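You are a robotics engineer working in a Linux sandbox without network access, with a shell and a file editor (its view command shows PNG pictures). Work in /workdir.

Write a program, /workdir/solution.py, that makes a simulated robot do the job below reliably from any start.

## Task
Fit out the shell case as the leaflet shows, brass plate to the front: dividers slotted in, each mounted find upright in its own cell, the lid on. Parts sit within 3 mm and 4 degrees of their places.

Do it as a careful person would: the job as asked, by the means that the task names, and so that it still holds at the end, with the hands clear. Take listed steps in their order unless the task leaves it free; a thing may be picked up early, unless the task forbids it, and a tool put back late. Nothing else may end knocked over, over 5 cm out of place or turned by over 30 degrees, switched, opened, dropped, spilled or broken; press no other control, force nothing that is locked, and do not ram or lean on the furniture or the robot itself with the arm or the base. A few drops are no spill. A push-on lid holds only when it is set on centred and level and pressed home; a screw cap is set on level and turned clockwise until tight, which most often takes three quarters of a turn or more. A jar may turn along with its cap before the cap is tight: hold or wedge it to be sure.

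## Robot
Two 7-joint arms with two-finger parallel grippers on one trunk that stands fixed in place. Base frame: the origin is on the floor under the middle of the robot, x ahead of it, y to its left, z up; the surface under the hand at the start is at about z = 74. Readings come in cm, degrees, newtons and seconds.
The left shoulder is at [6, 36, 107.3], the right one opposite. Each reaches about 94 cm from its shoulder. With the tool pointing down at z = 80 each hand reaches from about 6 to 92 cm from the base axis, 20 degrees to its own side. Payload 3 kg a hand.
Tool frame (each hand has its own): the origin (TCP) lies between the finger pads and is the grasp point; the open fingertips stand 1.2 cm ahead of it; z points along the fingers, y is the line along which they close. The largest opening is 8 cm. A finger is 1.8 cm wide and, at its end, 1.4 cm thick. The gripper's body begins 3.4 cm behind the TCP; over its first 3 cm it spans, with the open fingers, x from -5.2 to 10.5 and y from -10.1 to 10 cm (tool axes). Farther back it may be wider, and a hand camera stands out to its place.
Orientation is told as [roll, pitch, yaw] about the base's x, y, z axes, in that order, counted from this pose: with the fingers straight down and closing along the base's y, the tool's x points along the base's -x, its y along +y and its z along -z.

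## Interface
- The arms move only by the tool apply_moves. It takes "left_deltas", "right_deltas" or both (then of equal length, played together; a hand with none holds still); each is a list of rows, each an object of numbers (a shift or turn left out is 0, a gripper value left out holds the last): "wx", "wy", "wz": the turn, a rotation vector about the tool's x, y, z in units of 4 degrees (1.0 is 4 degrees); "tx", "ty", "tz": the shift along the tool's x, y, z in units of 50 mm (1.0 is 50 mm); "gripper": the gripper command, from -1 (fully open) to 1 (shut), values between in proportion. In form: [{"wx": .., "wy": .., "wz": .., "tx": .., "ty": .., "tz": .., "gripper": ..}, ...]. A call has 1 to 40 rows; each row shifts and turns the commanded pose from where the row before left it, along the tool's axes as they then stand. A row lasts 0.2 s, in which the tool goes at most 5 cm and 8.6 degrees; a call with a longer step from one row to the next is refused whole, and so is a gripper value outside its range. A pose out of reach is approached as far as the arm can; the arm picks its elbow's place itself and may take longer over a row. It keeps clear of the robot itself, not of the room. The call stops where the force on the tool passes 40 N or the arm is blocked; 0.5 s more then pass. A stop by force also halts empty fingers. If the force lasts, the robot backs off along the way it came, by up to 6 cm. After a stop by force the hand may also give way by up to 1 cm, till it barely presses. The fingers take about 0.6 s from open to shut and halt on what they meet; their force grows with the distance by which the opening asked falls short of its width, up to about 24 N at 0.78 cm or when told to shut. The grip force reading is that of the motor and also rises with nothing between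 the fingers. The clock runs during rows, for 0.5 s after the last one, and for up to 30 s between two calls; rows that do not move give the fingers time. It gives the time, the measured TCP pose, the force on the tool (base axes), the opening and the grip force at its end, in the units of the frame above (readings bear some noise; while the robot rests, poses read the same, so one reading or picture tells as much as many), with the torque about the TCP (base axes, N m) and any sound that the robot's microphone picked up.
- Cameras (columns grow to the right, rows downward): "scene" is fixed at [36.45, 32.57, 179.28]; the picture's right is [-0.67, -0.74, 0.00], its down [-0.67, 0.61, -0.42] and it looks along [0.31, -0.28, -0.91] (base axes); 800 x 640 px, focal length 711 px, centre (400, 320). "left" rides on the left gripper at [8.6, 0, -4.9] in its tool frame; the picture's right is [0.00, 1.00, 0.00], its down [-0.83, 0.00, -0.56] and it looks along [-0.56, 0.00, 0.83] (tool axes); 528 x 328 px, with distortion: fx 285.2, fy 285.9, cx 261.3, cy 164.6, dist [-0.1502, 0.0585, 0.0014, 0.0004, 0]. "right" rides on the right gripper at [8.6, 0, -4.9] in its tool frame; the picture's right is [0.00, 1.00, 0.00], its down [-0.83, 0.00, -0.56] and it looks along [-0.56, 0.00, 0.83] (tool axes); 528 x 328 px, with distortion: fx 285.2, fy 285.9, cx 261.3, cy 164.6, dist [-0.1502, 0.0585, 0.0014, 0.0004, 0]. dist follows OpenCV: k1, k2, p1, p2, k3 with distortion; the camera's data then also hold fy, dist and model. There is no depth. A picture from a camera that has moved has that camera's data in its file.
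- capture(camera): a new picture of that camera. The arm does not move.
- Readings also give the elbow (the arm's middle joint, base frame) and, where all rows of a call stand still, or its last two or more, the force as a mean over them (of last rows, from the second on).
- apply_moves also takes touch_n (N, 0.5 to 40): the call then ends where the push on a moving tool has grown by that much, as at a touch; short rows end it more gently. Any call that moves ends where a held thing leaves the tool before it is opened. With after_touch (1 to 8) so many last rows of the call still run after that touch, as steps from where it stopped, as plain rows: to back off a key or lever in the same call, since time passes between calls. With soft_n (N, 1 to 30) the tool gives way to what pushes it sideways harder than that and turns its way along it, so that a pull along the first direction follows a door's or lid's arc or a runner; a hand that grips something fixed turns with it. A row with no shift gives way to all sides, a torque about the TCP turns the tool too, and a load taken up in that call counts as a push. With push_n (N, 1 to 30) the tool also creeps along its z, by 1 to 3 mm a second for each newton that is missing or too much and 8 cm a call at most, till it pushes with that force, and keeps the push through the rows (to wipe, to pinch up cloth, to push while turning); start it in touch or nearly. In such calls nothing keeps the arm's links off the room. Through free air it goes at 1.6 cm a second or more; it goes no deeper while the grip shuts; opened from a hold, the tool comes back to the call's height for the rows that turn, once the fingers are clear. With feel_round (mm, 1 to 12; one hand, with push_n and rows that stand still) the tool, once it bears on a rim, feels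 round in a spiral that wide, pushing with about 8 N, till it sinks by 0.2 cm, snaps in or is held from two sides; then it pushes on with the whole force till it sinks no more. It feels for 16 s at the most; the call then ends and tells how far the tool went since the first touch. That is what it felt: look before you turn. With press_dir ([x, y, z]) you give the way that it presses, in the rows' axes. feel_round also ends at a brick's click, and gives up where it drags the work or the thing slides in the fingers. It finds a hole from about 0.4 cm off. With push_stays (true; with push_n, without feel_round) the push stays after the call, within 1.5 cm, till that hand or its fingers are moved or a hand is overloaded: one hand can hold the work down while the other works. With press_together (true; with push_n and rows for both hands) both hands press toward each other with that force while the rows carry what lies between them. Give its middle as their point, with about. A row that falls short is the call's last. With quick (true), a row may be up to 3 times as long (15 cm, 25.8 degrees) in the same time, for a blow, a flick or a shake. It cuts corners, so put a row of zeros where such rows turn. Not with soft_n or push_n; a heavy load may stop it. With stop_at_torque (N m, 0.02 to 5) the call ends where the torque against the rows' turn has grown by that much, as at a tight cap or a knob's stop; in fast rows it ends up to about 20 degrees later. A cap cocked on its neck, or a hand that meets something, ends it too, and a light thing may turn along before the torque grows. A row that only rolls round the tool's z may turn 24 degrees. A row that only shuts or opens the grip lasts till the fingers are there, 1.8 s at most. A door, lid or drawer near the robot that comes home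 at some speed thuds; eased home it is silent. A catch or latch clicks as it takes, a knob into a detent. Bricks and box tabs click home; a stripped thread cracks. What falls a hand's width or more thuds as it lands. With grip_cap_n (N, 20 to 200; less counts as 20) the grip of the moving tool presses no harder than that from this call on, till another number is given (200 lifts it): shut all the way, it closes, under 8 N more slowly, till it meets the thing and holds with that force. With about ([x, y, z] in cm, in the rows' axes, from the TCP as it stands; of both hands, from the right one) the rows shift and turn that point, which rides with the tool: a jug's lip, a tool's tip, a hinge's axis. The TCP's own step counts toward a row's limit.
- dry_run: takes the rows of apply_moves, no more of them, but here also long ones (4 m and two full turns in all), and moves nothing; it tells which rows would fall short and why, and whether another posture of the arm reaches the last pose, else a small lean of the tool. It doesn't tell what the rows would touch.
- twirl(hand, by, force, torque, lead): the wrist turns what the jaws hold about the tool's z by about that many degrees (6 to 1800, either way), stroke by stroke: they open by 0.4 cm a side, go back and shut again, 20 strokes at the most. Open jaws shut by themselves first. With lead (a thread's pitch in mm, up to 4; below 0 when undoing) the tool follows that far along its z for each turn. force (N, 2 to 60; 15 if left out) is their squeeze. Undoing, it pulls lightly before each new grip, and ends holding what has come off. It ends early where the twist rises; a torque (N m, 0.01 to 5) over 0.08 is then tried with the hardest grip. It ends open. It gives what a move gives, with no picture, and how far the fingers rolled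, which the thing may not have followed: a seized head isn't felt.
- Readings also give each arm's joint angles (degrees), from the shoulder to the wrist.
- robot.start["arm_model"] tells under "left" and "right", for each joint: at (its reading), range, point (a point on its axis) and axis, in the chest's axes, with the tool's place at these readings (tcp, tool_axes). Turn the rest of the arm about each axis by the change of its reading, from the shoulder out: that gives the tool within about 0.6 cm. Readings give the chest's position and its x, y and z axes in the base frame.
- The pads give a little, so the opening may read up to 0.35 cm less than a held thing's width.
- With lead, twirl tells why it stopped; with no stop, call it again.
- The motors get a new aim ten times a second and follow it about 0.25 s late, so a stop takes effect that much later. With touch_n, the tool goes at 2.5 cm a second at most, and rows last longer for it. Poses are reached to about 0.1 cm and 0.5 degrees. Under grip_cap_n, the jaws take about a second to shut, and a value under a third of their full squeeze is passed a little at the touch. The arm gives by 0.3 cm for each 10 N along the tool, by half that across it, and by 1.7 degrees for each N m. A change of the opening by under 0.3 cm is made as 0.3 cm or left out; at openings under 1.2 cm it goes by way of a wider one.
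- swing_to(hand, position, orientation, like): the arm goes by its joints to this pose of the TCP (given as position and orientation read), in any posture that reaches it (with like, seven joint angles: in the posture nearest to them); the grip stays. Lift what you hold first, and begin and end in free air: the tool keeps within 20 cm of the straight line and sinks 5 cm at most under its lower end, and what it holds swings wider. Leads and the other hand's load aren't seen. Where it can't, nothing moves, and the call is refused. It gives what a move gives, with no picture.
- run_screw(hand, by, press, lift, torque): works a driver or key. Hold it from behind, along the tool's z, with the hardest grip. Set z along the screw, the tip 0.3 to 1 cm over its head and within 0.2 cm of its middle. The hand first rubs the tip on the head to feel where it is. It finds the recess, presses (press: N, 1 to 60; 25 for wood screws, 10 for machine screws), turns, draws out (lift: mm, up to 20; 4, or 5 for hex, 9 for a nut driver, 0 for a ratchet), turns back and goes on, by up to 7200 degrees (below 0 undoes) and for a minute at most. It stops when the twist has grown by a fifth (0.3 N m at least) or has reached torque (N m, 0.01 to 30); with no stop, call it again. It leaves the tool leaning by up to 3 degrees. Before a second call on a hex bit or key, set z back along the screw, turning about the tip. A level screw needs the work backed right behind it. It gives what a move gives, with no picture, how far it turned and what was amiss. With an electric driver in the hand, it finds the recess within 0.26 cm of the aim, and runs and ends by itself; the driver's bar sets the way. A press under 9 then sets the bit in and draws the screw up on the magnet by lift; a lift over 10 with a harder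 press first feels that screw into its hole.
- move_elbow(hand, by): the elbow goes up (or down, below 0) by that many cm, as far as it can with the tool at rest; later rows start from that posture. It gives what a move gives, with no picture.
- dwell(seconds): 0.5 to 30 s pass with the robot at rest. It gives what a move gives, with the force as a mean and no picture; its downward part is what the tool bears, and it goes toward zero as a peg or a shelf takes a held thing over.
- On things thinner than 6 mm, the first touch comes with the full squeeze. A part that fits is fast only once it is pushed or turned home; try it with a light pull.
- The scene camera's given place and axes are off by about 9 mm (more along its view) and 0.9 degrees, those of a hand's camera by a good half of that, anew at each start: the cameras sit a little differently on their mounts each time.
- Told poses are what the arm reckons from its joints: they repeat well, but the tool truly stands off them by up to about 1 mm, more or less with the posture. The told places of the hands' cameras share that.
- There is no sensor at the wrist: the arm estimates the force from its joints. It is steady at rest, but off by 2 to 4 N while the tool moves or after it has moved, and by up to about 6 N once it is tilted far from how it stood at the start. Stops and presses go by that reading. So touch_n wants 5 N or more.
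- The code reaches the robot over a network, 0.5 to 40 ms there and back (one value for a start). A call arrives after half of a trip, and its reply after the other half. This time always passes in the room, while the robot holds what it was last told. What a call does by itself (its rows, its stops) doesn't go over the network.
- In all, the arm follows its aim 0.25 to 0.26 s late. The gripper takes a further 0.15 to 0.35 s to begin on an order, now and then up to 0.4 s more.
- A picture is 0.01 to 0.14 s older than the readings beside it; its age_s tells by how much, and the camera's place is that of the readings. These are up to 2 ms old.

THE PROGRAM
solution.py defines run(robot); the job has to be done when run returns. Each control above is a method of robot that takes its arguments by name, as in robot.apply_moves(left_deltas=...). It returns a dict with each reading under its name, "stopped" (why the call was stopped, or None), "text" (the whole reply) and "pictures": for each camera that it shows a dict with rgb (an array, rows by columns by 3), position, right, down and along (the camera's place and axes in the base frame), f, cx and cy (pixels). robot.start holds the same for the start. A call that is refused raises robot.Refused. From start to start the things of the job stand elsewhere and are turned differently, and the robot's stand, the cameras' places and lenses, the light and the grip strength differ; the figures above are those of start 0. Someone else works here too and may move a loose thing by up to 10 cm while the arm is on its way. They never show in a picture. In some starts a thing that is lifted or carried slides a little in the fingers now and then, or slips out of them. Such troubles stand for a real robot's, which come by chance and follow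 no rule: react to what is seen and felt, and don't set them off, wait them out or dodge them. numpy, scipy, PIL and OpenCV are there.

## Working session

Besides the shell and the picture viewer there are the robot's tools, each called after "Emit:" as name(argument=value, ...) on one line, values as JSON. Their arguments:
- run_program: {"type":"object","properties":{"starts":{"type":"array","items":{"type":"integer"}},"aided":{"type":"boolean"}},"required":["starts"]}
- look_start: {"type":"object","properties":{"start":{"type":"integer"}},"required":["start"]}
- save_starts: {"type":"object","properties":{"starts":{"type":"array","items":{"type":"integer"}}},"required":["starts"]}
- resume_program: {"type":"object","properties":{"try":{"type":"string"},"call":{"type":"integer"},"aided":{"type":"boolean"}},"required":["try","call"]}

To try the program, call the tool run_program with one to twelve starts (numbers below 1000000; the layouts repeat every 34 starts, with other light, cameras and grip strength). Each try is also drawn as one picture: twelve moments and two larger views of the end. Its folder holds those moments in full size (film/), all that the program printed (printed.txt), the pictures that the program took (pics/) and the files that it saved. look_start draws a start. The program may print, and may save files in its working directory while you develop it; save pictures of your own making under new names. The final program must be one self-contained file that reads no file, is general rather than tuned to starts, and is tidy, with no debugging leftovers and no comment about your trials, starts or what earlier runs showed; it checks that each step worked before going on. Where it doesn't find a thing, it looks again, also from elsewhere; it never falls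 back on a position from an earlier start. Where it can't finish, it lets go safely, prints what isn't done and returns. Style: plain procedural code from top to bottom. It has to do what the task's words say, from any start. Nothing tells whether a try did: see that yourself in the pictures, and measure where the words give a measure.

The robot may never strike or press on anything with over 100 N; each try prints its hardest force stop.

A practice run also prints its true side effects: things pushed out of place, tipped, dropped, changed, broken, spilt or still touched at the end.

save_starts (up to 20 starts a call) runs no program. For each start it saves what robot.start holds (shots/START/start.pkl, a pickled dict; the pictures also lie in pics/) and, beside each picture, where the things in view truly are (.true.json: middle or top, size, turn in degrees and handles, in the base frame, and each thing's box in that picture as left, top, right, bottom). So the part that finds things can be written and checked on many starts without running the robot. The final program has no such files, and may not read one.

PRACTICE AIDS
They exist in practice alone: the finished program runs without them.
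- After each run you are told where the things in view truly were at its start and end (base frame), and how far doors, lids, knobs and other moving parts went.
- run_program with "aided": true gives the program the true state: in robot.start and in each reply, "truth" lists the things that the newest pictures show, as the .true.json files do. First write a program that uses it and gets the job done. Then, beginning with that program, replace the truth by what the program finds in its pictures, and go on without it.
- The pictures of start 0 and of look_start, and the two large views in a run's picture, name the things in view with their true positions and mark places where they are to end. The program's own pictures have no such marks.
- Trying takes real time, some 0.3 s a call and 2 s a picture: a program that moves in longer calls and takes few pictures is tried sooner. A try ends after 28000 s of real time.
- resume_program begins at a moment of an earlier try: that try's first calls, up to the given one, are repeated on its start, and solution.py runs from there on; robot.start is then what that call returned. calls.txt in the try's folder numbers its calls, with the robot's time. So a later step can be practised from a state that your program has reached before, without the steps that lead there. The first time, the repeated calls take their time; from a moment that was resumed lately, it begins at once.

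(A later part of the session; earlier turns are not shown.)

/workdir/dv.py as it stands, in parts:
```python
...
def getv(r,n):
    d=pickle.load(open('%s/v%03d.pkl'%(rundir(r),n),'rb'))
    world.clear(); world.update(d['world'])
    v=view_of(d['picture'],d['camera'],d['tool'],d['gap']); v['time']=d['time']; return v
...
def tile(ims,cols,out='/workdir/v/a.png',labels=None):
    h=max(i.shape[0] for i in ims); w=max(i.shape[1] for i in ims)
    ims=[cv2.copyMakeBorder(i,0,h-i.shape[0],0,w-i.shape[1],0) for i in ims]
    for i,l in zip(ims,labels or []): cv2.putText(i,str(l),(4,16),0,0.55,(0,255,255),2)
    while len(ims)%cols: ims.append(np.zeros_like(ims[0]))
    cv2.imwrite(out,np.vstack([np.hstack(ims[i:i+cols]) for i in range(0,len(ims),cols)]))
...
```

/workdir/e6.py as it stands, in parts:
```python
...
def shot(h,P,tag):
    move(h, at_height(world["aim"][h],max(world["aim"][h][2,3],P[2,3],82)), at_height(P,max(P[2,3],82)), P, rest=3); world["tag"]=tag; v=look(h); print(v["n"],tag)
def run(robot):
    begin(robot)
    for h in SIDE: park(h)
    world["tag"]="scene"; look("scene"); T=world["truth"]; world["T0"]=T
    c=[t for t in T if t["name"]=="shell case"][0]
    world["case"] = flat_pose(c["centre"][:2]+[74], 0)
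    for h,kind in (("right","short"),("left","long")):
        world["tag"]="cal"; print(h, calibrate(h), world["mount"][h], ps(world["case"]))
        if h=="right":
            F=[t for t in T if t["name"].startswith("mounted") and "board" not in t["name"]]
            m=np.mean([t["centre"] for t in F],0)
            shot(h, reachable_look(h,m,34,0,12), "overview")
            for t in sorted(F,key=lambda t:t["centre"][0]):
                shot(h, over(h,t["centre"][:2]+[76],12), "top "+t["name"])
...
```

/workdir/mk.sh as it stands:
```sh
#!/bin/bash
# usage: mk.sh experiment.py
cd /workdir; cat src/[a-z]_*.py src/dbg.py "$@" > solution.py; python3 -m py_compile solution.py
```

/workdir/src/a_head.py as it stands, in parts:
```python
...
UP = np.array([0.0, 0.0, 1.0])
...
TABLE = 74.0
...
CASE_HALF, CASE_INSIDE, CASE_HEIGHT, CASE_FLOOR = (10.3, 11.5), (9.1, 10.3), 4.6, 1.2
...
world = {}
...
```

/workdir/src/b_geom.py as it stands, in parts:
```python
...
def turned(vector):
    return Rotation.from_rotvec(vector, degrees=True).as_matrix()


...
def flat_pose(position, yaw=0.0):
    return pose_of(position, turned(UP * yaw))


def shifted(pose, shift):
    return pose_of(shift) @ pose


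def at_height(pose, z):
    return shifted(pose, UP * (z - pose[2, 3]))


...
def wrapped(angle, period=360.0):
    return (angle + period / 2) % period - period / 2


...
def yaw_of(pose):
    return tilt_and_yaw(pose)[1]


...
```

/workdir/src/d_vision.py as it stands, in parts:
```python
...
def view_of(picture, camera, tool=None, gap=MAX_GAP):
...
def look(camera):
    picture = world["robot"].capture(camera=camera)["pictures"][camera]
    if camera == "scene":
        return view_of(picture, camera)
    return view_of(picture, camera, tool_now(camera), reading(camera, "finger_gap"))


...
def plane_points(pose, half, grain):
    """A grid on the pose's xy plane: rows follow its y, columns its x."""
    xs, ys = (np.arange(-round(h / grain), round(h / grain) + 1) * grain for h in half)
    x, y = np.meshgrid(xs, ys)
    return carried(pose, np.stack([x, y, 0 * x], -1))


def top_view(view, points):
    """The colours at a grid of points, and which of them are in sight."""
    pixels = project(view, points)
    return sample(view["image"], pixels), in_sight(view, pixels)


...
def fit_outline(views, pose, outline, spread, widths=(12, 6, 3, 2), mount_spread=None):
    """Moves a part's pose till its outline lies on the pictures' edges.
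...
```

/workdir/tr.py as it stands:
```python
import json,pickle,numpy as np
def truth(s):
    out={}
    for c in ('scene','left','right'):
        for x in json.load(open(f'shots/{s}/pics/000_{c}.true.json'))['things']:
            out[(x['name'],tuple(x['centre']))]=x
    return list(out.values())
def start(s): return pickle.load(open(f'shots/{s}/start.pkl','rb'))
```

Emit:
run_program(starts=[1,8,16,22,26,30], aided=true)

```text
start 1: the program crashed; ended at 4 s after 3 calls; force stops 0; side effects: none; picture: runs/009_start1/film.png
truly, at the start (base frame, cm): long divider middle [85.4, 34.3, 76.1], turned -86.0 degrees; short divider middle [86.7, -25.4, 76.1], turned -93.0 degrees; long divider middle [90.2, 34.6, 76.1], turned -86.0 degrees; short divider middle [91.5, -25.7, 76.1], turned -93.0 degrees; mounted pink scallop middle [72.0, -32.4, 75.8], turned -93.0 degrees; mounted green sea glass middle [60.5, -15.1, 75.6], turned -147.0 degrees; mounted white sand dollar middle [79.9, -25.1, 75.7], turned -93.0 degrees; mounted brown cockle middle [65.0, -35.3, 75.9], turned -61.0 degrees; mounted orange starfish middle [79.3, -19.5, 75.8], turned -95.0 degrees; mounted purple scallop middle [68.1, -19.6, 75.8], turned -37.0 degrees; mounted blue sea glass middle [79.5, -32.9, 75.6], turned -70.0 degrees; mounted beige whelk middle [72.5, -13.4, 76.1], turned 100.0 degrees; mounted yellow cockle middle [74.2, -26.7, 75.9], turned 80.0 degrees; glazed case lid middle [70.5, 33.3, 76.5], turned -86.0 degrees; mounted shell board middle [76.9, -24.9, 74.8], turned -93.0 degrees
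truly, at the end (base frame, cm): long divider middle [85.4, 34.3, 76.1], turned -86.0 degrees; short divider middle [86.7, -25.4, 76.1], turned -93.0 degrees; long divider middle [90.2, 34.6, 76.1], turned -86.0 degrees; short divider middle [91.5, -25.7, 76.1], turned -93.0 degrees; mounted pink scallop middle [72.0, -32.4, 75.8], turned -93.0 degrees; mounted green sea glass middle [60.5, -15.1, 75.6], turned -147.0 degrees; mounted white sand dollar middle [79.9, -25.1, 75.7], turned -93.0 degrees; mounted brown cockle middle [65.0, -35.3, 75.9], turned -61.0 degrees; mounted orange starfish middle [79.3, -19.5, 75.8], turned -95.0 degrees; mounted purple scallop middle [68.1, -19.6, 75.8], turned -37.0 degrees; mounted blue sea glass middle [79.5, -32.9, 75.6], turned -70.0 degrees; mounted beige whelk middle [72.5, -13.4, 76.1], turned 100.0 degrees; mounted yellow cockle middle [74.2, -26.7, 75.9], turned 80.0 degrees; glazed case lid middle [70.5, 33.3, 76.5], turned -86.0 degrees; case lid board middle [75.7, 33.7, 74.8], turned -86.0 degrees
Traceback (most recent call last):
  File "solution.py", line 480, in run
    c=[t for t in T if t["name"]=="shell case"][0]
      ~~~~~~~~~~~~~~~~~~~~~~~~~~~~~~~~~~~~~~~~~^^^
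IndexError: list index out of range

start 8: the program crashed; ended at 5 s after 3 calls; force stops 0; side effects: none; picture: runs/009_start8/film.png
truly, at the start (base frame, cm): long divider middle [81.6, 33.3, 76.1], turned -93.0 degrees; short divider middle [82.6, -23.5, 76.1], turned -90.0 degrees; long divider middle [86.4, 33.1, 76.1], turned -93.0 degrees; short divider middle [87.4, -23.5, 76.1], turned -90.0 degrees; mounted pink scallop middle [66.2, -29.5, 75.8], turned 179.0 degrees; mounted green sea glass middle [56.5, -6.7, 74.8], turned 119.0 degrees; mounted white sand dollar middle [75.8, -23.5, 75.7], turned -90.0 degrees; mounted brown cockle middle [55.9, -31.3, 75.9], turned -1.0 degrees; mounted orange starfish middle [75.6, -11.7, 75.8], turned -130.0 degrees; mounted purple scallop middle [56.8, -24.7, 75.8], turned 6.0 degrees; mounted blue sea glass middle [75.8, -31.3, 75.6], turned -67.0 degrees; mounted beige whelk middle [65.1, -12.1, 76.1], turned 154.0 degrees; mounted yellow cockle middle [68.3, -23.5, 75.9], turned -113.0 degrees; glazed case lid middle [66.6, 34.1, 76.5], turned -93.0 degrees; shell case middle [73.8, 4.5, 76.3], turned -90.0 degrees; case lid board middle [71.8, 33.8, 74.8], turned -93.0 degrees
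truly, at the end (base frame, cm): long divider middle [81.6, 33.3, 76.1], turned -93.0 degrees; short divider middle [82.6, -23.5, 76.1], turned -90.0 degrees; long divider middle [86.4, 33.1, 76.1], turned -93.0 degrees; short divider middle [87.4, -23.5, 76.1], turned -90.0 degrees; mounted pink scallop middle [66.2, -29.5, 75.8], turned 179.0 degrees; mounted green sea glass middle [56.5, -6.7, 74.8], turned 119.0 degrees; mounted white sand dollar middle [75.8, -23.5, 75.7], turned -90.0 degrees; mounted brown cockle middle [55.9, -31.3, 75.9], turned -1.0 degrees; mounted orange starfish middle [75.6, -11.7, 75.8], turned -130.0 degrees; mounted purple scallop middle [56.8, -24.7, 75.8], turned 6.0 degrees; mounted blue sea glass middle [75.8, -31.3, 75.6], turned -67.0 degrees; mounted beige whelk middle [65.1, -12.1, 76.1], turned 154.0 degrees; mounted yellow cockle middle [68.3, -23.5, 75.9], turned -113.0 degrees; glazed case lid middle [66.6, 34.1, 76.5], turned -93.0 degrees; case lid board middle [71.8, 33.8, 74.8], turned -93.0 degrees; mounted shell board middle [72.8, -23.5, 74.8], turned -90.0 degrees
Traceback (most recent call last):
  File "solution.py", line 480, in run
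    c=[t for t in T if t["name"]=="shell case"][0]
      ~~~~~~~~~~~~~~~~~~~~~~~~~~~~~~~~~~~~~~~~~^^^
IndexError: list index out of range

start 16: the program crashed; ended at 4 s after 3 calls; force stops 0; side effects: none; picture: runs/009_start16/film.png
truly, at the start (base frame, cm): long divider middle [82.4, 34.2, 76.1], turned -91.0 degrees; short divider middle [82.6, -23.5, 76.1], turned -90.0 degrees; long divider middle [87.2, 34.1, 76.1], turned -91.0 degrees; short divider middle [87.4, -23.5, 76.1], turned -90.0 degrees; mounted pink scallop middle [65.2, -30.8, 75.8], turned 179.0 degrees; mounted green sea glass middle [61.4, -11.5, 75.6], turned 115.0 degrees; mounted white sand dollar middle [78.0, -24.1, 75.7], turned -169.0 degrees; mounted brown cockle middle [55.0, -35.6, 75.7], turned 114.0 degrees; mounted orange starfish middle [76.8, -10.7, 75.8], turned -94.0 degrees; mounted purple scallop middle [54.8, -25.1, 75.6], turned 110.0 degrees; mounted blue sea glass middle [75.8, -31.3, 75.6], turned -67.0 degrees; mounted beige whelk middle [68.3, -15.7, 76.1], turned -44.0 degrees; mounted yellow cockle middle [76.0, -17.4, 75.9], turned 108.0 degrees; glazed case lid middle [67.1, 32.2, 76.5], turned -16.0 degrees; mounted shell board middle [72.8, -23.5, 74.8], turned -90.0 degrees; shell case middle [73.8, 4.5, 76.3], turned -90.0 degrees
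truly, at the end (base frame, cm): long divider middle [82.4, 34.2, 76.1], turned -91.0 degrees; short divider middle [82.6, -23.5, 76.1], turned -90.0 degrees; long divider middle [87.2, 34.1, 76.1], turned -91.0 degrees; short divider middle [87.4, -23.5, 76.1], turned -90.0 degrees; mounted pink scallop middle [65.2, -30.8, 75.8], turned 179.0 degrees; mounted green sea glass middle [61.4, -11.5, 75.6], turned 115.0 degrees; mounted white sand dollar middle [78.0, -24.1, 75.7], turned -169.0 degrees; mounted brown cockle middle [55.0, -35.6, 75.7], turned 114.0 degrees; mounted orange starfish middle [76.8, -10.7, 75.8], turned -94.0 degrees; mounted purple scallop middle [54.8, -25.1, 75.6], turned 110.0 degrees; mounted blue sea glass middle [75.8, -31.3, 75.6], turned -67.0 degrees; mounted beige whelk middle [68.3, -15.7, 76.1], turned -44.0 degrees; mounted yellow cockle middle [76.0, -17.4, 75.9], turned 108.0 degrees; glazed case lid middle [67.1, 32.2, 76.5], turned -16.0 degrees; case lid board middle [72.6, 34.3, 74.8], turned -91.0 degrees; mounted shell board middle [72.8, -23.5, 74.8], turned -90.0 degrees
Traceback (most recent call last):
  File "solution.py", line 480, in run
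    c=[t for t in T if t["name"]=="shell case"][0]
      ~~~~~~~~~~~~~~~~~~~~~~~~~~~~~~~~~~~~~~~~~^^^
IndexError: list index out of range

start 22: the program crashed; ended at 4 s after 3 calls; force stops 0; side effects: none; picture: runs/009_start22/film.png
truly, at the start (base frame, cm): long divider middle [82.6, 32.5, 76.1], turned -90.0 degrees; short divider middle [82.6, -23.5, 76.1], turned -90.0 degrees; long divider middle [87.4, 32.5, 76.1], turned -90.0 degrees; short divider middle [87.4, -23.5, 76.1], turned -90.0 degrees; mounted pink scallop middle [67.1, -31.8, 75.8], turned -5.0 degrees; mounted green sea glass middle [54.7, -10.4, 75.3], turned 83.0 degrees; mounted white sand dollar middle [74.5, -19.3, 75.7], turned 93.0 degrees; mounted brown cockle middle [59.2, -34.5, 75.9], turned 88.0 degrees; mounted orange starfish middle [78.7, -13.8, 75.8], turned -100.0 degrees; mounted purple scallop middle [56.4, -22.3, 75.8], turned 136.0 degrees; mounted blue sea glass middle [75.8, -31.3, 75.6], turned -67.0 degrees; mounted beige whelk middle [67.0, -18.2, 76.1], turned -175.0 degrees; mounted yellow cockle middle [65.1, -24.4, 75.9], turned -150.0 degrees; glazed case lid middle [68.2, 30.8, 76.5], turned 77.0 degrees; mounted shell board middle [72.8, -23.5, 74.8], turned -90.0 degrees; shell case middle [73.8, 4.5, 76.3], turned -90.0 degrees
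truly, at the end (base frame, cm): long divider middle [82.6, 32.5, 76.1], turned -90.0 degrees; short divider middle [82.6, -23.5, 76.1], turned -90.0 degrees; long divider middle [87.4, 32.5, 76.1], turned -90.0 degrees; short divider middle [87.4, -23.5, 76.1], turned -90.0 degrees; mounted pink scallop middle [67.1, -31.8, 75.8], turned -5.0 degrees; mounted green sea glass middle [54.7, -10.4, 75.3], turned 83.0 degrees; mounted white sand dollar middle [74.5, -19.3, 75.7], turned 93.0 degrees; mounted brown cockle middle [59.2, -34.5, 75.9], turned 88.0 degrees; mounted orange starfish middle [78.7, -13.8, 75.8], turned -100.0 degrees; mounted purple scallop middle [56.4, -22.3, 75.8], turned 136.0 degrees; mounted blue sea glass middle [75.8, -31.3, 75.6], turned -67.0 degrees; mounted beige whelk middle [67.0, -18.2, 76.1], turned -175.0 degrees; mounted yellow cockle middle [65.1, -24.4, 75.9], turned -150.0 degrees; glazed case lid middle [68.2, 30.8, 76.5], turned 77.0 degrees; case lid board middle [72.8, 32.5, 74.8], turned -90.0 degrees; mounted shell board middle [72.8, -23.5, 74.8], turned -90.0 degrees
Traceback (most recent call last):
  File "solution.py", line 480, in run
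    c=[t for t in T if t["name"]=="shell case"][0]
      ~~~~~~~~~~~~~~~~~~~~~~~~~~~~~~~~~~~~~~~~~^^^
IndexError: list index out of range

start 26: the program crashed; ended at 4 s after 3 calls; force stops 0; side effects: none; picture: runs/009_start26/film.png
truly, at the start (base frame, cm): long divider middle [81.9, 30.8, 76.1], turned -93.0 degrees; short divider middle [82.6, -23.5, 76.1], turned -90.0 degrees; long divider middle [86.7, 30.6, 76.1], turned -93.0 degrees; short divider middle [87.4, -23.5, 76.1], turned -90.0 degrees; mounted pink scallop middle [63.8, -29.8, 75.8], turned 90.0 degrees; mounted green sea glass middle [56.5, -9.9, 75.5], turned 48.0 degrees; mounted white sand dollar middle [78.6, -22.5, 75.7], turned 59.0 degrees; mounted brown cockle middle [54.6, -31.0, 75.6], turned -68.0 degrees; mounted orange starfish middle [77.3, -12.1, 75.8], turned -45.0 degrees; mounted purple scallop middle [56.2, -23.8, 75.8], turned -152.0 degrees; mounted blue sea glass middle [70.3, -30.6, 75.6], turned -155.0 degrees; mounted beige whelk middle [68.3, -15.7, 76.1], turned -44.0 degrees; mounted yellow cockle middle [71.0, -23.9, 75.9], turned 24.0 degrees; glazed case lid middle [66.9, 31.6, 76.5], turned -93.0 degrees; case lid board middle [72.1, 31.3, 74.8], turned -93.0 degrees; shell case middle [73.8, 4.5, 76.3], turned -90.0 degrees
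truly, at the end (base frame, cm): long divider middle [81.9, 30.8, 76.1], turned -93.0 degrees; short divider middle [82.6, -23.5, 76.1], turned -90.0 degrees; long divider middle [86.7, 30.6, 76.1], turned -93.0 degrees; short divider middle [87.4, -23.5, 76.1], turned -90.0 degrees; mounted pink scallop middle [63.8, -29.8, 75.8], turned 90.0 degrees; mounted green sea glass middle [56.5, -9.9, 75.5], turned 48.0 degrees; mounted white sand dollar middle [78.6, -22.5, 75.7], turned 59.0 degrees; mounted brown cockle middle [54.6, -31.0, 75.6], turned -68.0 degrees; mounted orange starfish middle [77.3, -12.1, 75.8], turned -45.0 degrees; mounted purple scallop middle [56.2, -23.8, 75.8], turned -152.0 degrees; mounted blue sea glass middle [70.3, -30.6, 75.6], turned -155.0 degrees; mounted beige whelk middle [68.3, -15.7, 76.1], turned -44.0 degrees; mounted yellow cockle middle [71.0, -23.9, 75.9], turned 24.0 degrees; glazed case lid middle [66.9, 31.6, 76.5], turned -93.0 degrees; case lid board middle [72.1, 31.3, 74.8], turned -93.0 degrees; mounted shell board middle [72.8, -23.5, 74.8], turned -90.0 degrees
Traceback (most recent call last):
  File "solution.py", line 480, in run
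    c=[t for t in T if t["name"]=="shell case"][0]
      ~~~~~~~~~~~~~~~~~~~~~~~~~~~~~~~~~~~~~~~~~^^^
IndexError: list index out of range

start 30: the program crashed; ended at 4 s after 3 calls; force stops 0; side effects: none; picture: runs/009_start30/film.png
truly, at the start (base frame, cm): long divider middle [81.0, 41.9, 76.1], turned -95.0 degrees; short divider middle [82.6, -13.5, 76.1], turned -90.0 degrees; long divider middle [85.7, 41.5, 76.1], turned -95.0 degrees; short divider middle [87.4, -13.5, 76.1], turned -90.0 degrees; mounted pink scallop middle [68.3, -21.3, 75.8], turned -90.0 degrees; mounted green sea glass middle [59.2, -0.6, 75.6], turned -78.0 degrees; mounted white sand dollar middle [75.8, -13.5, 75.7], turned -90.0 degrees; mounted brown cockle middle [61.6, -25.1, 75.9], turned -155.0 degrees; mounted orange starfish middle [75.8, -5.7, 75.8], turned -113.0 degrees; mounted purple scallop middle [55.0, -13.7, 75.6], turned -165.0 degrees; mounted blue sea glass middle [77.7, -21.7, 75.6], turned 151.0 degrees; mounted beige whelk middle [68.3, -5.7, 76.1], turned -44.0 degrees; mounted yellow cockle middle [69.3, -12.3, 75.9], turned -161.0 degrees; glazed case lid middle [66.0, 43.3, 76.5], turned -95.0 degrees; mounted shell board middle [72.8, -13.5, 74.8], turned -90.0 degrees; shell case middle [73.8, 14.5, 76.3], turned -90.0 degrees
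truly, at the end (base frame, cm): long divider middle [81.0, 41.9, 76.1], turned -95.0 degrees; short divider middle [82.6, -13.5, 76.1], turned -90.0 degrees; long divider middle [85.7, 41.5, 76.1], turned -95.0 degrees; short divider middle [87.4, -13.5, 76.1], turned -90.0 degrees; mounted pink scallop middle [68.3, -21.3, 75.8], turned -90.0 degrees; mounted green sea glass middle [59.2, -0.6, 75.6], turned -78.0 degrees; mounted white sand dollar middle [75.8, -13.5, 75.7], turned -90.0 degrees; mounted brown cockle middle [61.6, -25.1, 75.9], turned -155.0 degrees; mounted orange starfish middle [75.8, -5.7, 75.8], turned -113.0 degrees; mounted purple scallop middle [55.0, -13.7, 75.6], turned -165.0 degrees; mounted blue sea glass middle [77.7, -21.7, 75.6], turned 151.0 degrees; mounted beige whelk middle [68.3, -5.7, 76.1], turned -44.0 degrees; mounted yellow cockle middle [69.3, -12.3, 75.9], turned -161.0 degrees; glazed case lid middle [66.0, 43.3, 76.5], turned -95.0 degrees; case lid board middle [71.2, 42.9, 74.8], turned -95.0 degrees
Traceback (most recent call last):
  File "solution.py", line 480, in run
    c=[t for t in T if t["name"]=="shell case"][0]
      ~~~~~~~~~~~~~~~~~~~~~~~~~~~~~~~~~~~~~~~~~^^^
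IndexError: list index out of range
```

```bash
cd /workdir && cat > src/e_survey.py <<'E'


# ---------------------------------------------------------------- searching the table

WORK_MIDDLE, WORK_HALF = (70.0, 0.0), (30.0, 66.0)


def table_map(view, height, grain):
    """The work area at this height as seen from above: points, colours, and what is in sight."""
    points = plane_points(flat_pose((*WORK_MIDDLE, height)), WORK_HALF, grain)
    return (points, *top_view(view, points))


def tints(colours):
    """Shares of red, green and blue."""
    return (colours + 4) / (colours.sum(-1, keepdims=True) + 12)


def is_teal(colours):
    red, green, blue = np.moveaxis(tints(colours), -1, 0)
    return (blue - red > 0.05) & (green - red > 0.05) & (np.abs(blue - green) < 0.09)


def pattern_scores(values, grain, half, pattern, yaws):
    """For each point of a map, the best match with a pattern of (x, y), and the yaw of it."""
    local = plane_points(np.eye(4), (half, half), grain)
    best, best_yaw = np.full(values.shape, -np.inf), np.zeros(values.shape)
    for yaw in yaws:
        x, y, _ = np.moveaxis(local @ turned(UP * yaw), -1, 0)
        score = cv2.filter2D(values.astype(np.float32), -1, pattern(x, y).astype(np.float32),
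                             borderType=cv2.BORDER_CONSTANT)
        best_yaw[score > best], best = yaw, np.maximum(score, best)
    return best, best_yaw


def evenly(mask):
    return mask / mask.sum()


def peaks(scores, points, least, spacing, count):
    """Indices of the highest scores that lie apart from each other."""
    scores, found = scores.copy(), []
    while len(found) < count and scores.max() > least:
        found.append(np.unravel_index(scores.argmax(), scores.shape))
        scores[np.linalg.norm(points - points[found[-1]], axis=-1) < spacing] = -np.inf
    return found


def frame_pattern(x, y):
    beyond = np.maximum(np.abs(x) - CASE_HALF[0], np.abs(y) - CASE_HALF[1])
    return evenly((beyond < 0.2) & (beyond > -1.8)) - evenly((beyond < -4) | ((beyond > 1.5) & (beyond < 2.5)))


def spot_frames(view):
    """Rough poses of the teal frames in a view, under "case" and "lid"; the lid has a knob."""
    points, colours, seen = table_map(view, TABLE + 2.3, 0.4)
    scores, yaws = pattern_scores(is_teal(colours) & seen, 0.4, 19, frame_pattern, range(-90, 90, 3))
    frames = {}
    for index in peaks(scores, points, 0.45, 15, 2):
        pose = flat_pose((*points[index][:2], TABLE), yaws[index])
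        tint = tints(top_view(view, plane_points(at_height(pose, TABLE + 4), (2.4, 2.4), 0.15))[0])
        brass = (tint[..., 2] < 0.16) & (tint[..., 1] > 0.7 * tint[..., 0])
        frames.setdefault("lid" if brass.mean() > 0.02 else "case", pose)
    return frames
E
cat > t4.py <<'E'
from dv import *
from tr import *
import time
world.update(mount={c: np.zeros(6) for c in ("left", "right", "scene")}, gains={c: np.ones(3, np.float32) for c in ("left", "right", "scene")})
def rep(tag,v,T):
    t0=time.process_time(); f=spot_frames(v); out=''
    for k,n in (('case','shell case'),('lid','glazed case lid')):
        t=[x for x in T if x['name']==n]
        if k not in f: out+=' %s: none'%k
        elif t: out+=' %s %s %.0f'%(k,(f[k][:2,3]-t[0]['centre'][:2]).round(1),wrapped(yaw_of(f[k])-t[0]['yaw']-90,180))
        else: out+=' %s at %s'%(k,f[k][:2,3])
    print(tag,out,'%.1fs'%(time.process_time()-t0))
for s in range(0,40,2): rep(s,view_of(start(s)['pictures']['scene'],'scene'),truth(s))
for s in (1,8,16,22,26,30): rep(s,getv('runs/009_start%d'%s,1),truth(s))
E
python3 t4.py; python3 -c "
from tr import *
for t in truth(0): print({k:v for k,v in t.items() if k!='box'})" | cut -c1-260
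```

```text
0  case [ 2.2 -1.9] 0 lid [ 1.  -1.8] 0 0.2s
2  case [-1.  -1.7] 0 lid: none 0.1s
4  case [-0.2  0.7] 0 lid [-0.2  1.1] 1 0.1s
6  case at [75.2  4.8] lid: none 0.1s
8  case [-6.6 27.5] -3 lid: none 0.1s
10  case [-7.8 28.5] -3 lid: none 0.1s
12  case [-1.2  1.5] 0 lid [-1.9  1.6] -1 0.1s
14  case [-0.2  2.1] 0 lid: none 0.1s
16  case [ 3.  -0.1] 0 lid [2.1 0.6] 1 0.1s
18  case [ 0.6 -1.1] 0 lid [ 0.6 -1.2] 1 0.1s
20  case [ 1.  -1.3] 0 lid [-0.2 -0.8] 0 0.2s
22  case [-0.2 -0.1] 0 lid [-0.2  0.4] -2 0.1s
24  case [-8.2 26.3] 72 lid: none 0.2s
26  case: none lid [2.3 0. ] 0 0.1s
28  case [-7.4 28.3] -6 lid: none 0.1s
30  case [-1.8 -0.1] 0 lid [-2.  -0.9] -1 0.1s
32  case [-7.6 28.9] 3 lid: none 0.1s
34  case [0.6 0.9] 0 lid [-0.2  1. ] 0 0.1s
36  case: none lid [-2.1 -0.7] 1 0.1s
38  case [2.6 0.3] 0 lid: none 0.1s
1  case at [81.2  3.2] lid [ 1.5 -1.3] 2 0.1s
8  case [-7.  27.9] -3 lid: none 0.2s
16  case [-4.6 28.3] 75 lid: none 0.1s
22  case [-0.2 -0.1] 0 lid [-0.2  0.4] -2 0.2s
26  case [ 3.4 -0.5] 0 lid [2.3 0. ] 0 0.1s
30  case [-1.8 -0.1] 0 lid [-1.6 -0.9] -1 0.1s
{'name': 'long divider', 'centre': [81.1, 39.0, 76.1], 'size': [21.3, 0.4, 2.6], 'yaw': -84.0, 'tilt': 0, 'foot_top_z': [74.8, 77.4]}
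{'name': 'short divider', 'centre': [82.6, -18.5, 76.1], 'size': [18.9, 0.4, 2.6], 'yaw': -90.0, 'tilt': 0, 'foot_top_z': [74.8, 77.4]}
{'name': 'long divider', 'centre': [85.9, 39.5, 76.1], 'size': [21.3, 0.4, 2.6], 'yaw': -84.0, 'tilt': 0, 'foot_top_z': [74.8, 77.4]}
{'name': 'short divider', 'centre': [87.4, -18.5, 76.1], 'size': [18.9, 0.4, 2.6], 'yaw': -90.0, 'tilt': 0, 'foot_top_z': [74.8, 77.4]}
{'name': 'mounted pink scallop', 'centre': [68.3, -26.3, 75.8], 'size': [4.1, 3.8, 2.1], 'yaw': -90.0, 'tilt': 0, 'foot_top_z': [74.8, 76.9]}
{'name': 'mounted green sea glass', 'centre': [55.1, -14.5, 75.4], 'size': [3.8, 3.8, 1.7], 'yaw': -27.0, 'tilt': 21, 'foot_top_z': [73.7, 77.1]}
{'name': 'mounted white sand dollar', 'centre': [77.3, -16.6, 75.7], 'size': [3.8, 3.8, 1.9], 'yaw': 2.0, 'tilt': 0, 'foot_top_z': [74.8, 76.7]}
{'name': 'mounted brown cockle', 'centre': [56.9, -30.8, 75.9], 'size': [3.8, 3.8, 2.2], 'yaw': 47.0, 'tilt': 0, 'foot_top_z': [74.8, 77.0]}
{'name': 'mounted orange starfish', 'centre': [76.7, -10.0, 75.8], 'size': [3.8, 3.8, 2.1], 'yaw': -107.0, 'tilt': 0, 'foot_top_z': [74.8, 76.9]}
{'name': 'mounted purple scallop', 'centre': [60.4, -21.1, 75.8], 'size': [4.1, 3.8, 2.1], 'yaw': -44.0, 'tilt': 0, 'foot_top_z': [74.8, 76.9]}
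{'name': 'mounted blue sea glass', 'centre': [75.2, -24.9, 75.6], 'size': [3.8, 3.8, 1.7], 'yaw': -112.0, 'tilt': 0, 'foot_top_z': [74.8, 76.5]}
{'name': 'mounted beige whelk', 'centre': [68.3, -10.7, 76.1], 'size': [3.8, 3.8, 2.6], 'yaw': -44.0, 'tilt': 0, 'foot_top_z': [74.8, 77.4]}
{'name': 'mounted yellow cockle', 'centre': [68.3, -18.5, 75.9], 'size': [3.8, 3.8, 2.2], 'yaw': -113.0, 'tilt': 0, 'foot_top_z': [74.8, 77.0]}
{'name': 'glazed case lid', 'centre': [66.2, 37.4, 76.5], 'size': [23.0, 20.6, 3.4], 'yaw': -84.0, 'tilt': 0, 'foot_top_z': [74.8, 78.2]}
{'name': 'mounted shell board', 'centre': [72.8, -18.5, 74.8], 'size': [26.0, 34.0, 1.7], 'yaw': -90.0, 'tilt': 0, 'foot_top_z': [74.0, 75.7]}
{'name': 'shell case', 'centre': [73.8, 9.5, 76.3], 'size': [23.0, 20.6, 4.6], 'yaw': -90.0, 'tilt': 0, 'foot_top_z': [74.0, 78.6]}
```

```bash
cd /workdir && cat > t5.py <<'E'
from dv import *
from tr import *
world.update(mount={c: np.zeros(6) for c in ("left", "right", "scene")}, gains={c: np.ones(3, np.float32) for c in ("left", "right", "scene")})
ims=[];lab=[]
for s in range(40):
    v=view_of(start(s)['pictures']['scene'],'scene')
    p=plane_points(flat_pose((73,4,76),-90),(50,22),0.26); c,seen=top_view(v,p)
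    ims.append(np.ascontiguousarray((c*seen[...,None])[::-1,:,::-1].astype(np.uint8))); lab.append(s)
tile(ims,4,labels=lab)
E
python3 t5.py
```

```text
(no output)
```

View /workdir/v/a.png

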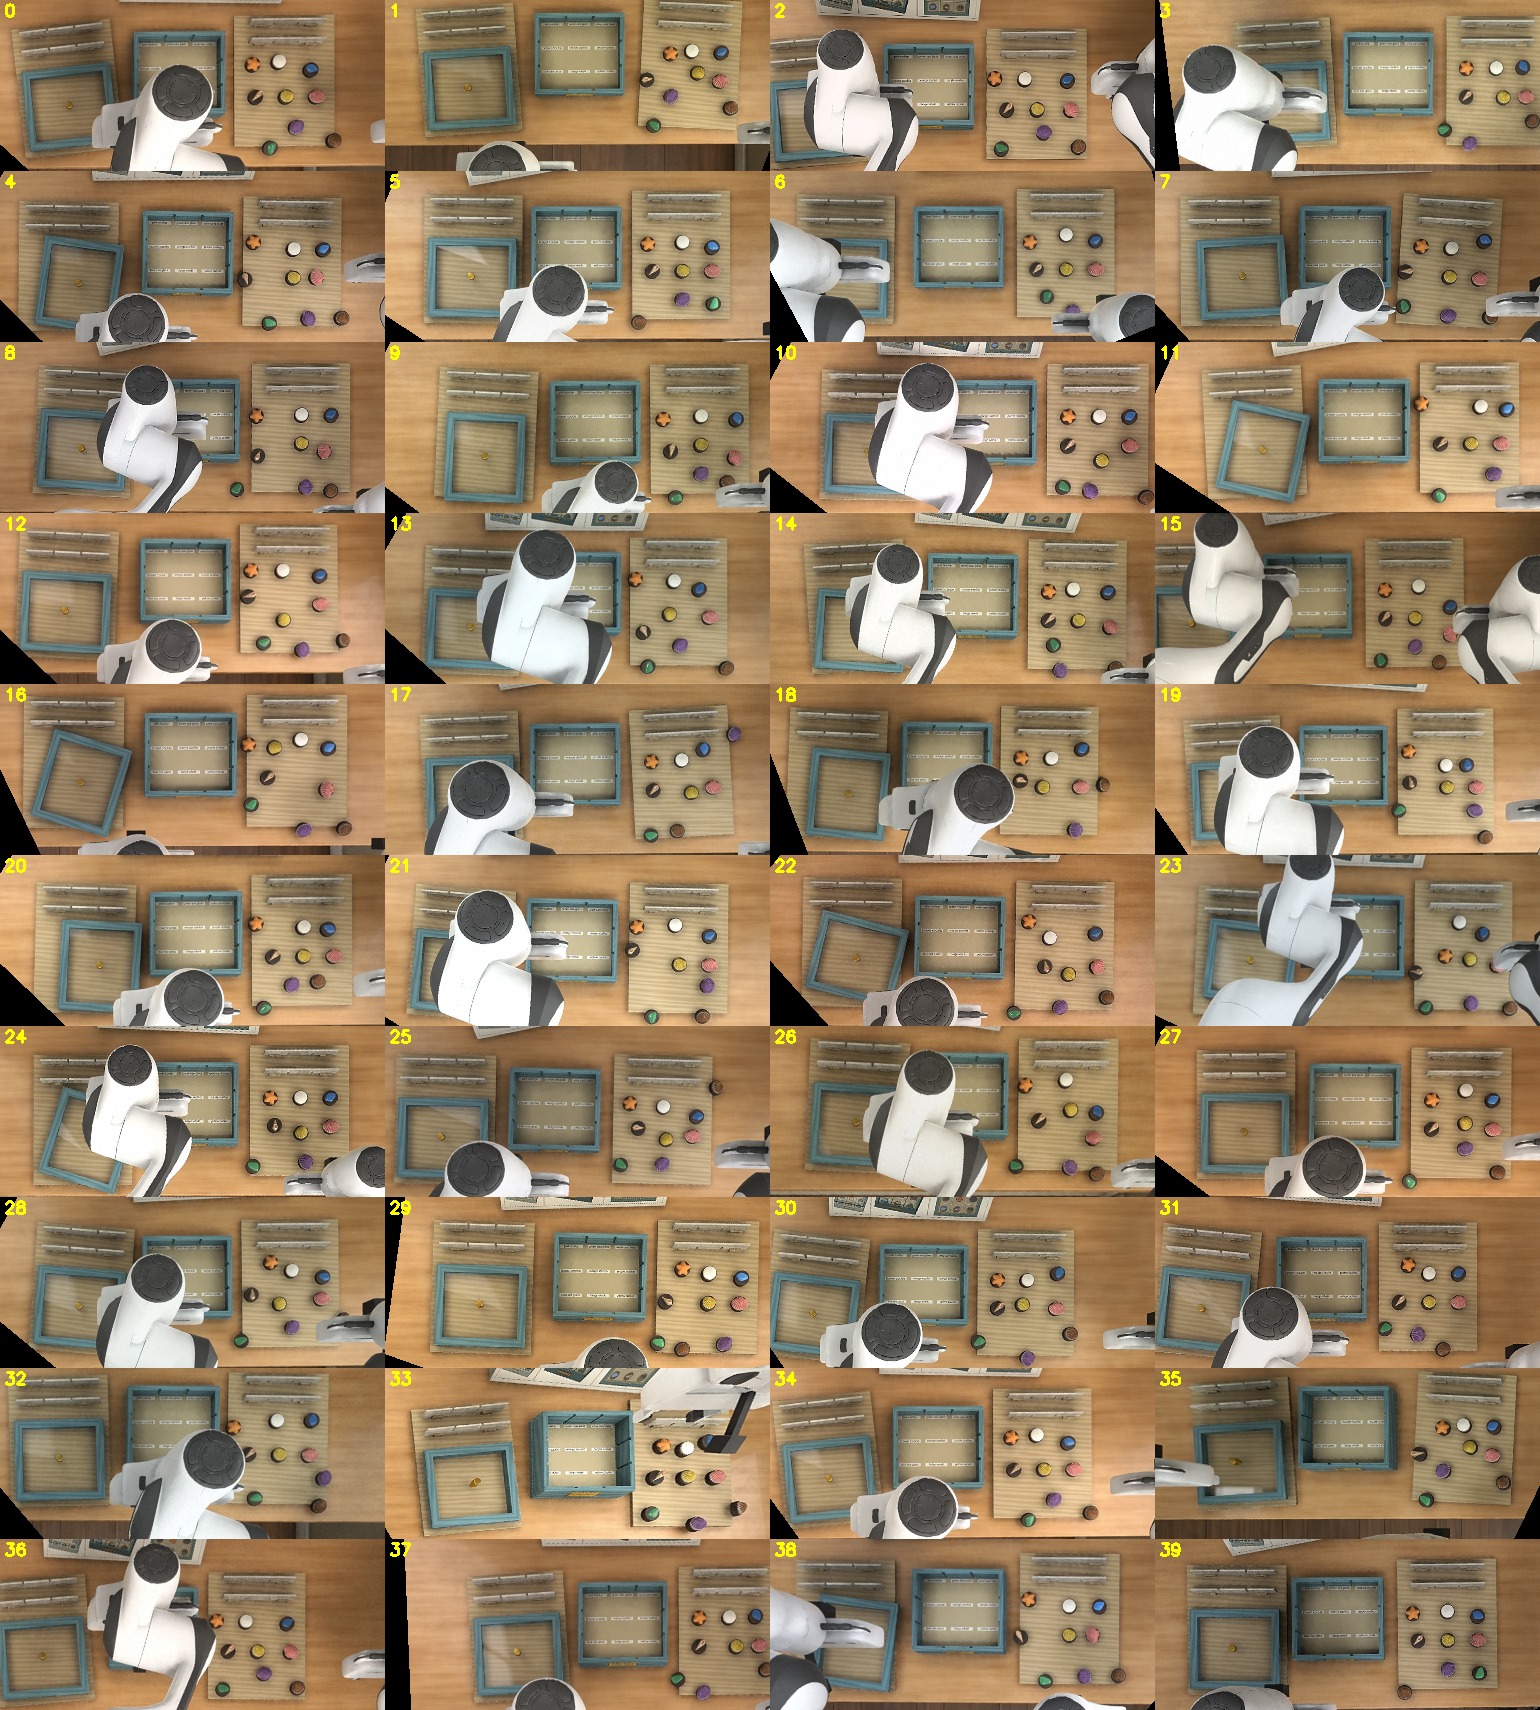

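```bash
cd /workdir && python3 - <<'E'
s=open('src/e_survey.py').read()
s=s.replace('''        tint = tints(top_view(view, plane_points(at_height(pose, TABLE + 4), (2.4, 2.4), 0.15))[0])
        brass = (tint[..., 2] < 0.16) & (tint[..., 1] > 0.7 * tint[..., 0])
        frames.setdefault("lid" if brass.mean() > 0.02 else "case", pose)
''','''        tint = tints(top_view(view, plane_points(at_height(pose, TABLE + 4), (2.4, 2.4), 0.15))[0])
        brass = (tint[..., 2] < 0.75 * np.median(tint[..., 2])) & (tint[..., 1] > 0.65 * tint[..., 0])
        frames.setdefault("lid" if brass.mean() > 0.02 else "case", pose)
''')
open('src/e_survey.py','w').write(s)
E
python3 t4.py | tail -16
cat > t5.py <<'E'
from dv import *
from tr import *
world.update(mount={c: np.zeros(6) for c in ("left", "right", "scene")}, gains={c: np.ones(3, np.float32) for c in ("left", "right", "scene")})
for s in range(40):
    v=view_of(start(s)['pictures']['scene'],'scene'); f=spot_frames(v)
    if 'case' not in f: continue
    c,sh,_=fit_outline([v],f['case'],case_outline,(0,0,3,2,2,0),(10,6,3,2))
    if sh<0.85: continue
    col,seen=top_view(v,plane_points(shifted(c,UP*1.2),(6,7),0.3)); felt=np.median(col.reshape(-1,3),0)
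    print(s,round(sh,2),felt,tints(felt))
E
python3 t5.py
```

```text
20  case [ 1.  -1.3] 0 lid [-0.2 -0.8] 0 0.1s
22  case [-0.2 -0.1] 0 lid [-0.2  0.4] -2 0.1s
24  case [-8.2 26.3] 72 lid: none 0.2s
26  case: none lid [2.3 0. ] 0 0.1s
28  case [0.6 1.1] 0 lid [-0.2  0.2] -1 0.1s
30  case [-1.8 -0.1] 0 lid [-2.  -0.9] -1 0.2s
32  case [ 0.8 -0.3] 0 lid [0.1 0.3] 1 0.2s
34  case [0.6 0.9] 0 lid [-0.2  1. ] 0 0.2s
36  case: none lid [-2.1 -0.7] 1 0.1s
38  case [2.6 0.3] 0 lid: none 0.2s
1  case at [81.2  3.2] lid [ 1.5 -1.3] 2 0.2s
8  case [ 0.6 -1.3] 0 lid [ 0.2 -1.7] 0 0.1s
16  case [ 3.  -0.1] 0 lid [2.1 0.6] 1 0.2s
22  case [-0.2 -0.1] 0 lid [-0.2  0.4] -2 0.2s
26  case [ 3.4 -0.5] 0 lid [2.3 0. ] 0 0.2s
30  case [-1.8 -0.1] 0 lid [-1.6 -0.9] -1 0.2s
1 1.0 [170.72 156.38 113.58] [0.39 0.35 0.26]
3 0.99 [190.69 180.02 141.43] [0.37 0.35 0.28]
4 0.97 [168.59 153.59 122.19] [0.38 0.35 0.28]
9 0.94 [166.36 157.43 121.23] [0.37 0.35 0.27]
11 0.95 [183.51 168.48 131.59] [0.38 0.35 0.27]
12 0.93 [195.09 172.81 136.25] [0.39 0.34 0.27]
22 0.91 [173.64 150.62 117.31] [0.39 0.34 0.27]
25 0.95 [139.91 128.49 100.72] [0.38 0.35 0.27]
35 0.96 [148.87 141.31 110.  ] [0.37 0.35 0.28]
38 0.94 [172.53 161.97 134.4 ] [0.37 0.35 0.29]
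39 0.95 [129.35 119.75  96.39] [0.37 0.35 0.28]
```

```bash
cd /workdir && python3 - <<'E'
s=open('e6.py').read()
s=s.replace('''look("scene"); T=world["truth"]; world["T0"]=T
    c=[t for t in T if t["name"]=="shell case"][0]
    world["case"] = flat_pose(c["centre"][:2]+[74], 0)''','''f=spot_frames(look("scene")); T=world["truth"]; world["T0"]=T
    world["case"] = f["case"]''').replace('print(v["n"],tag)','pass')
open('e6.py','w').write(s)
E
./mk.sh e6.py
```

```text
(no output)
```

Emit:
run_program(starts=[16], aided=true)

```text
start 16: the program ran to its end; ended at 121 s after 80 calls; force stops 0; side effects: none; picture: runs/010_start16/film.png
truly, at the start (base frame, cm): long divider middle [82.4, 34.2, 76.1], turned -91.0 degrees; short divider middle [82.6, -23.5, 76.1], turned -90.0 degrees; long divider middle [87.2, 34.1, 76.1], turned -91.0 degrees; short divider middle [87.4, -23.5, 76.1], turned -90.0 degrees; mounted pink scallop middle [65.2, -30.8, 75.8], turned 179.0 degrees; mounted green sea glass middle [61.4, -11.5, 75.6], turned 115.0 degrees; mounted white sand dollar middle [78.0, -24.1, 75.7], turned -169.0 degrees; mounted brown cockle middle [55.0, -35.6, 75.7], turned 114.0 degrees; mounted orange starfish middle [76.8, -10.7, 75.8], turned -94.0 degrees; mounted purple scallop middle [54.8, -25.1, 75.6], turned 110.0 degrees; mounted blue sea glass middle [75.8, -31.3, 75.6], turned -67.0 degrees; mounted beige whelk middle [68.3, -15.7, 76.1], turned -44.0 degrees; mounted yellow cockle middle [76.0, -17.4, 75.9], turned 108.0 degrees; glazed case lid middle [67.1, 32.2, 76.5], turned -16.0 degrees; mounted shell board middle [72.8, -23.5, 74.8], turned -90.0 degrees; shell case middle [73.8, 4.5, 76.3],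 turned -90.0 degrees
truly, at the end (base frame, cm): long divider middle [82.4, 34.2, 76.1], turned -91.0 degrees; short divider middle [82.6, -23.5, 76.1], turned -90.0 degrees; long divider middle [87.2, 34.1, 76.1], turned -91.0 degrees; short divider middle [87.4, -23.5, 76.1], turned -90.0 degrees; mounted pink scallop middle [65.2, -30.8, 75.8], turned 179.0 degrees; mounted green sea glass middle [61.4, -11.5, 75.6], turned 115.0 degrees; mounted white sand dollar middle [78.0, -24.1, 75.7], turned -169.0 degrees; mounted brown cockle middle [55.0, -35.6, 75.7], turned 114.0 degrees; mounted orange starfish middle [76.8, -10.7, 75.8], turned -94.0 degrees; mounted purple scallop middle [54.8, -25.1, 75.6], turned 110.0 degrees; mounted blue sea glass middle [75.8, -31.3, 75.6], turned -67.0 degrees; mounted beige whelk middle [68.3, -15.7, 76.1], turned -44.0 degrees; mounted yellow cockle middle [76.0, -17.4, 75.9], turned 108.0 degrees; glazed case lid middle [67.1, 32.2, 76.5], turned -16.0 degrees; case lid board middle [72.6, 34.3, 74.8], turned -91.0 degrees; mounted shell board middle [72.8, -23.5, 74.8], turned -90.0 degrees
right 0.9822510822510823 [0.31 0.08 0.33 0.45 0.21 0.75] [73.72 4.58 73.99 | y 0.09 t 0.00 0.00]
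left 0.9750727046115496 [ 0.78  0.67 -0.05 -0.58 -0.16 -0.1 ] [73.76 4.54 74.00 | y 0.16 t 0.00 0.00]
```

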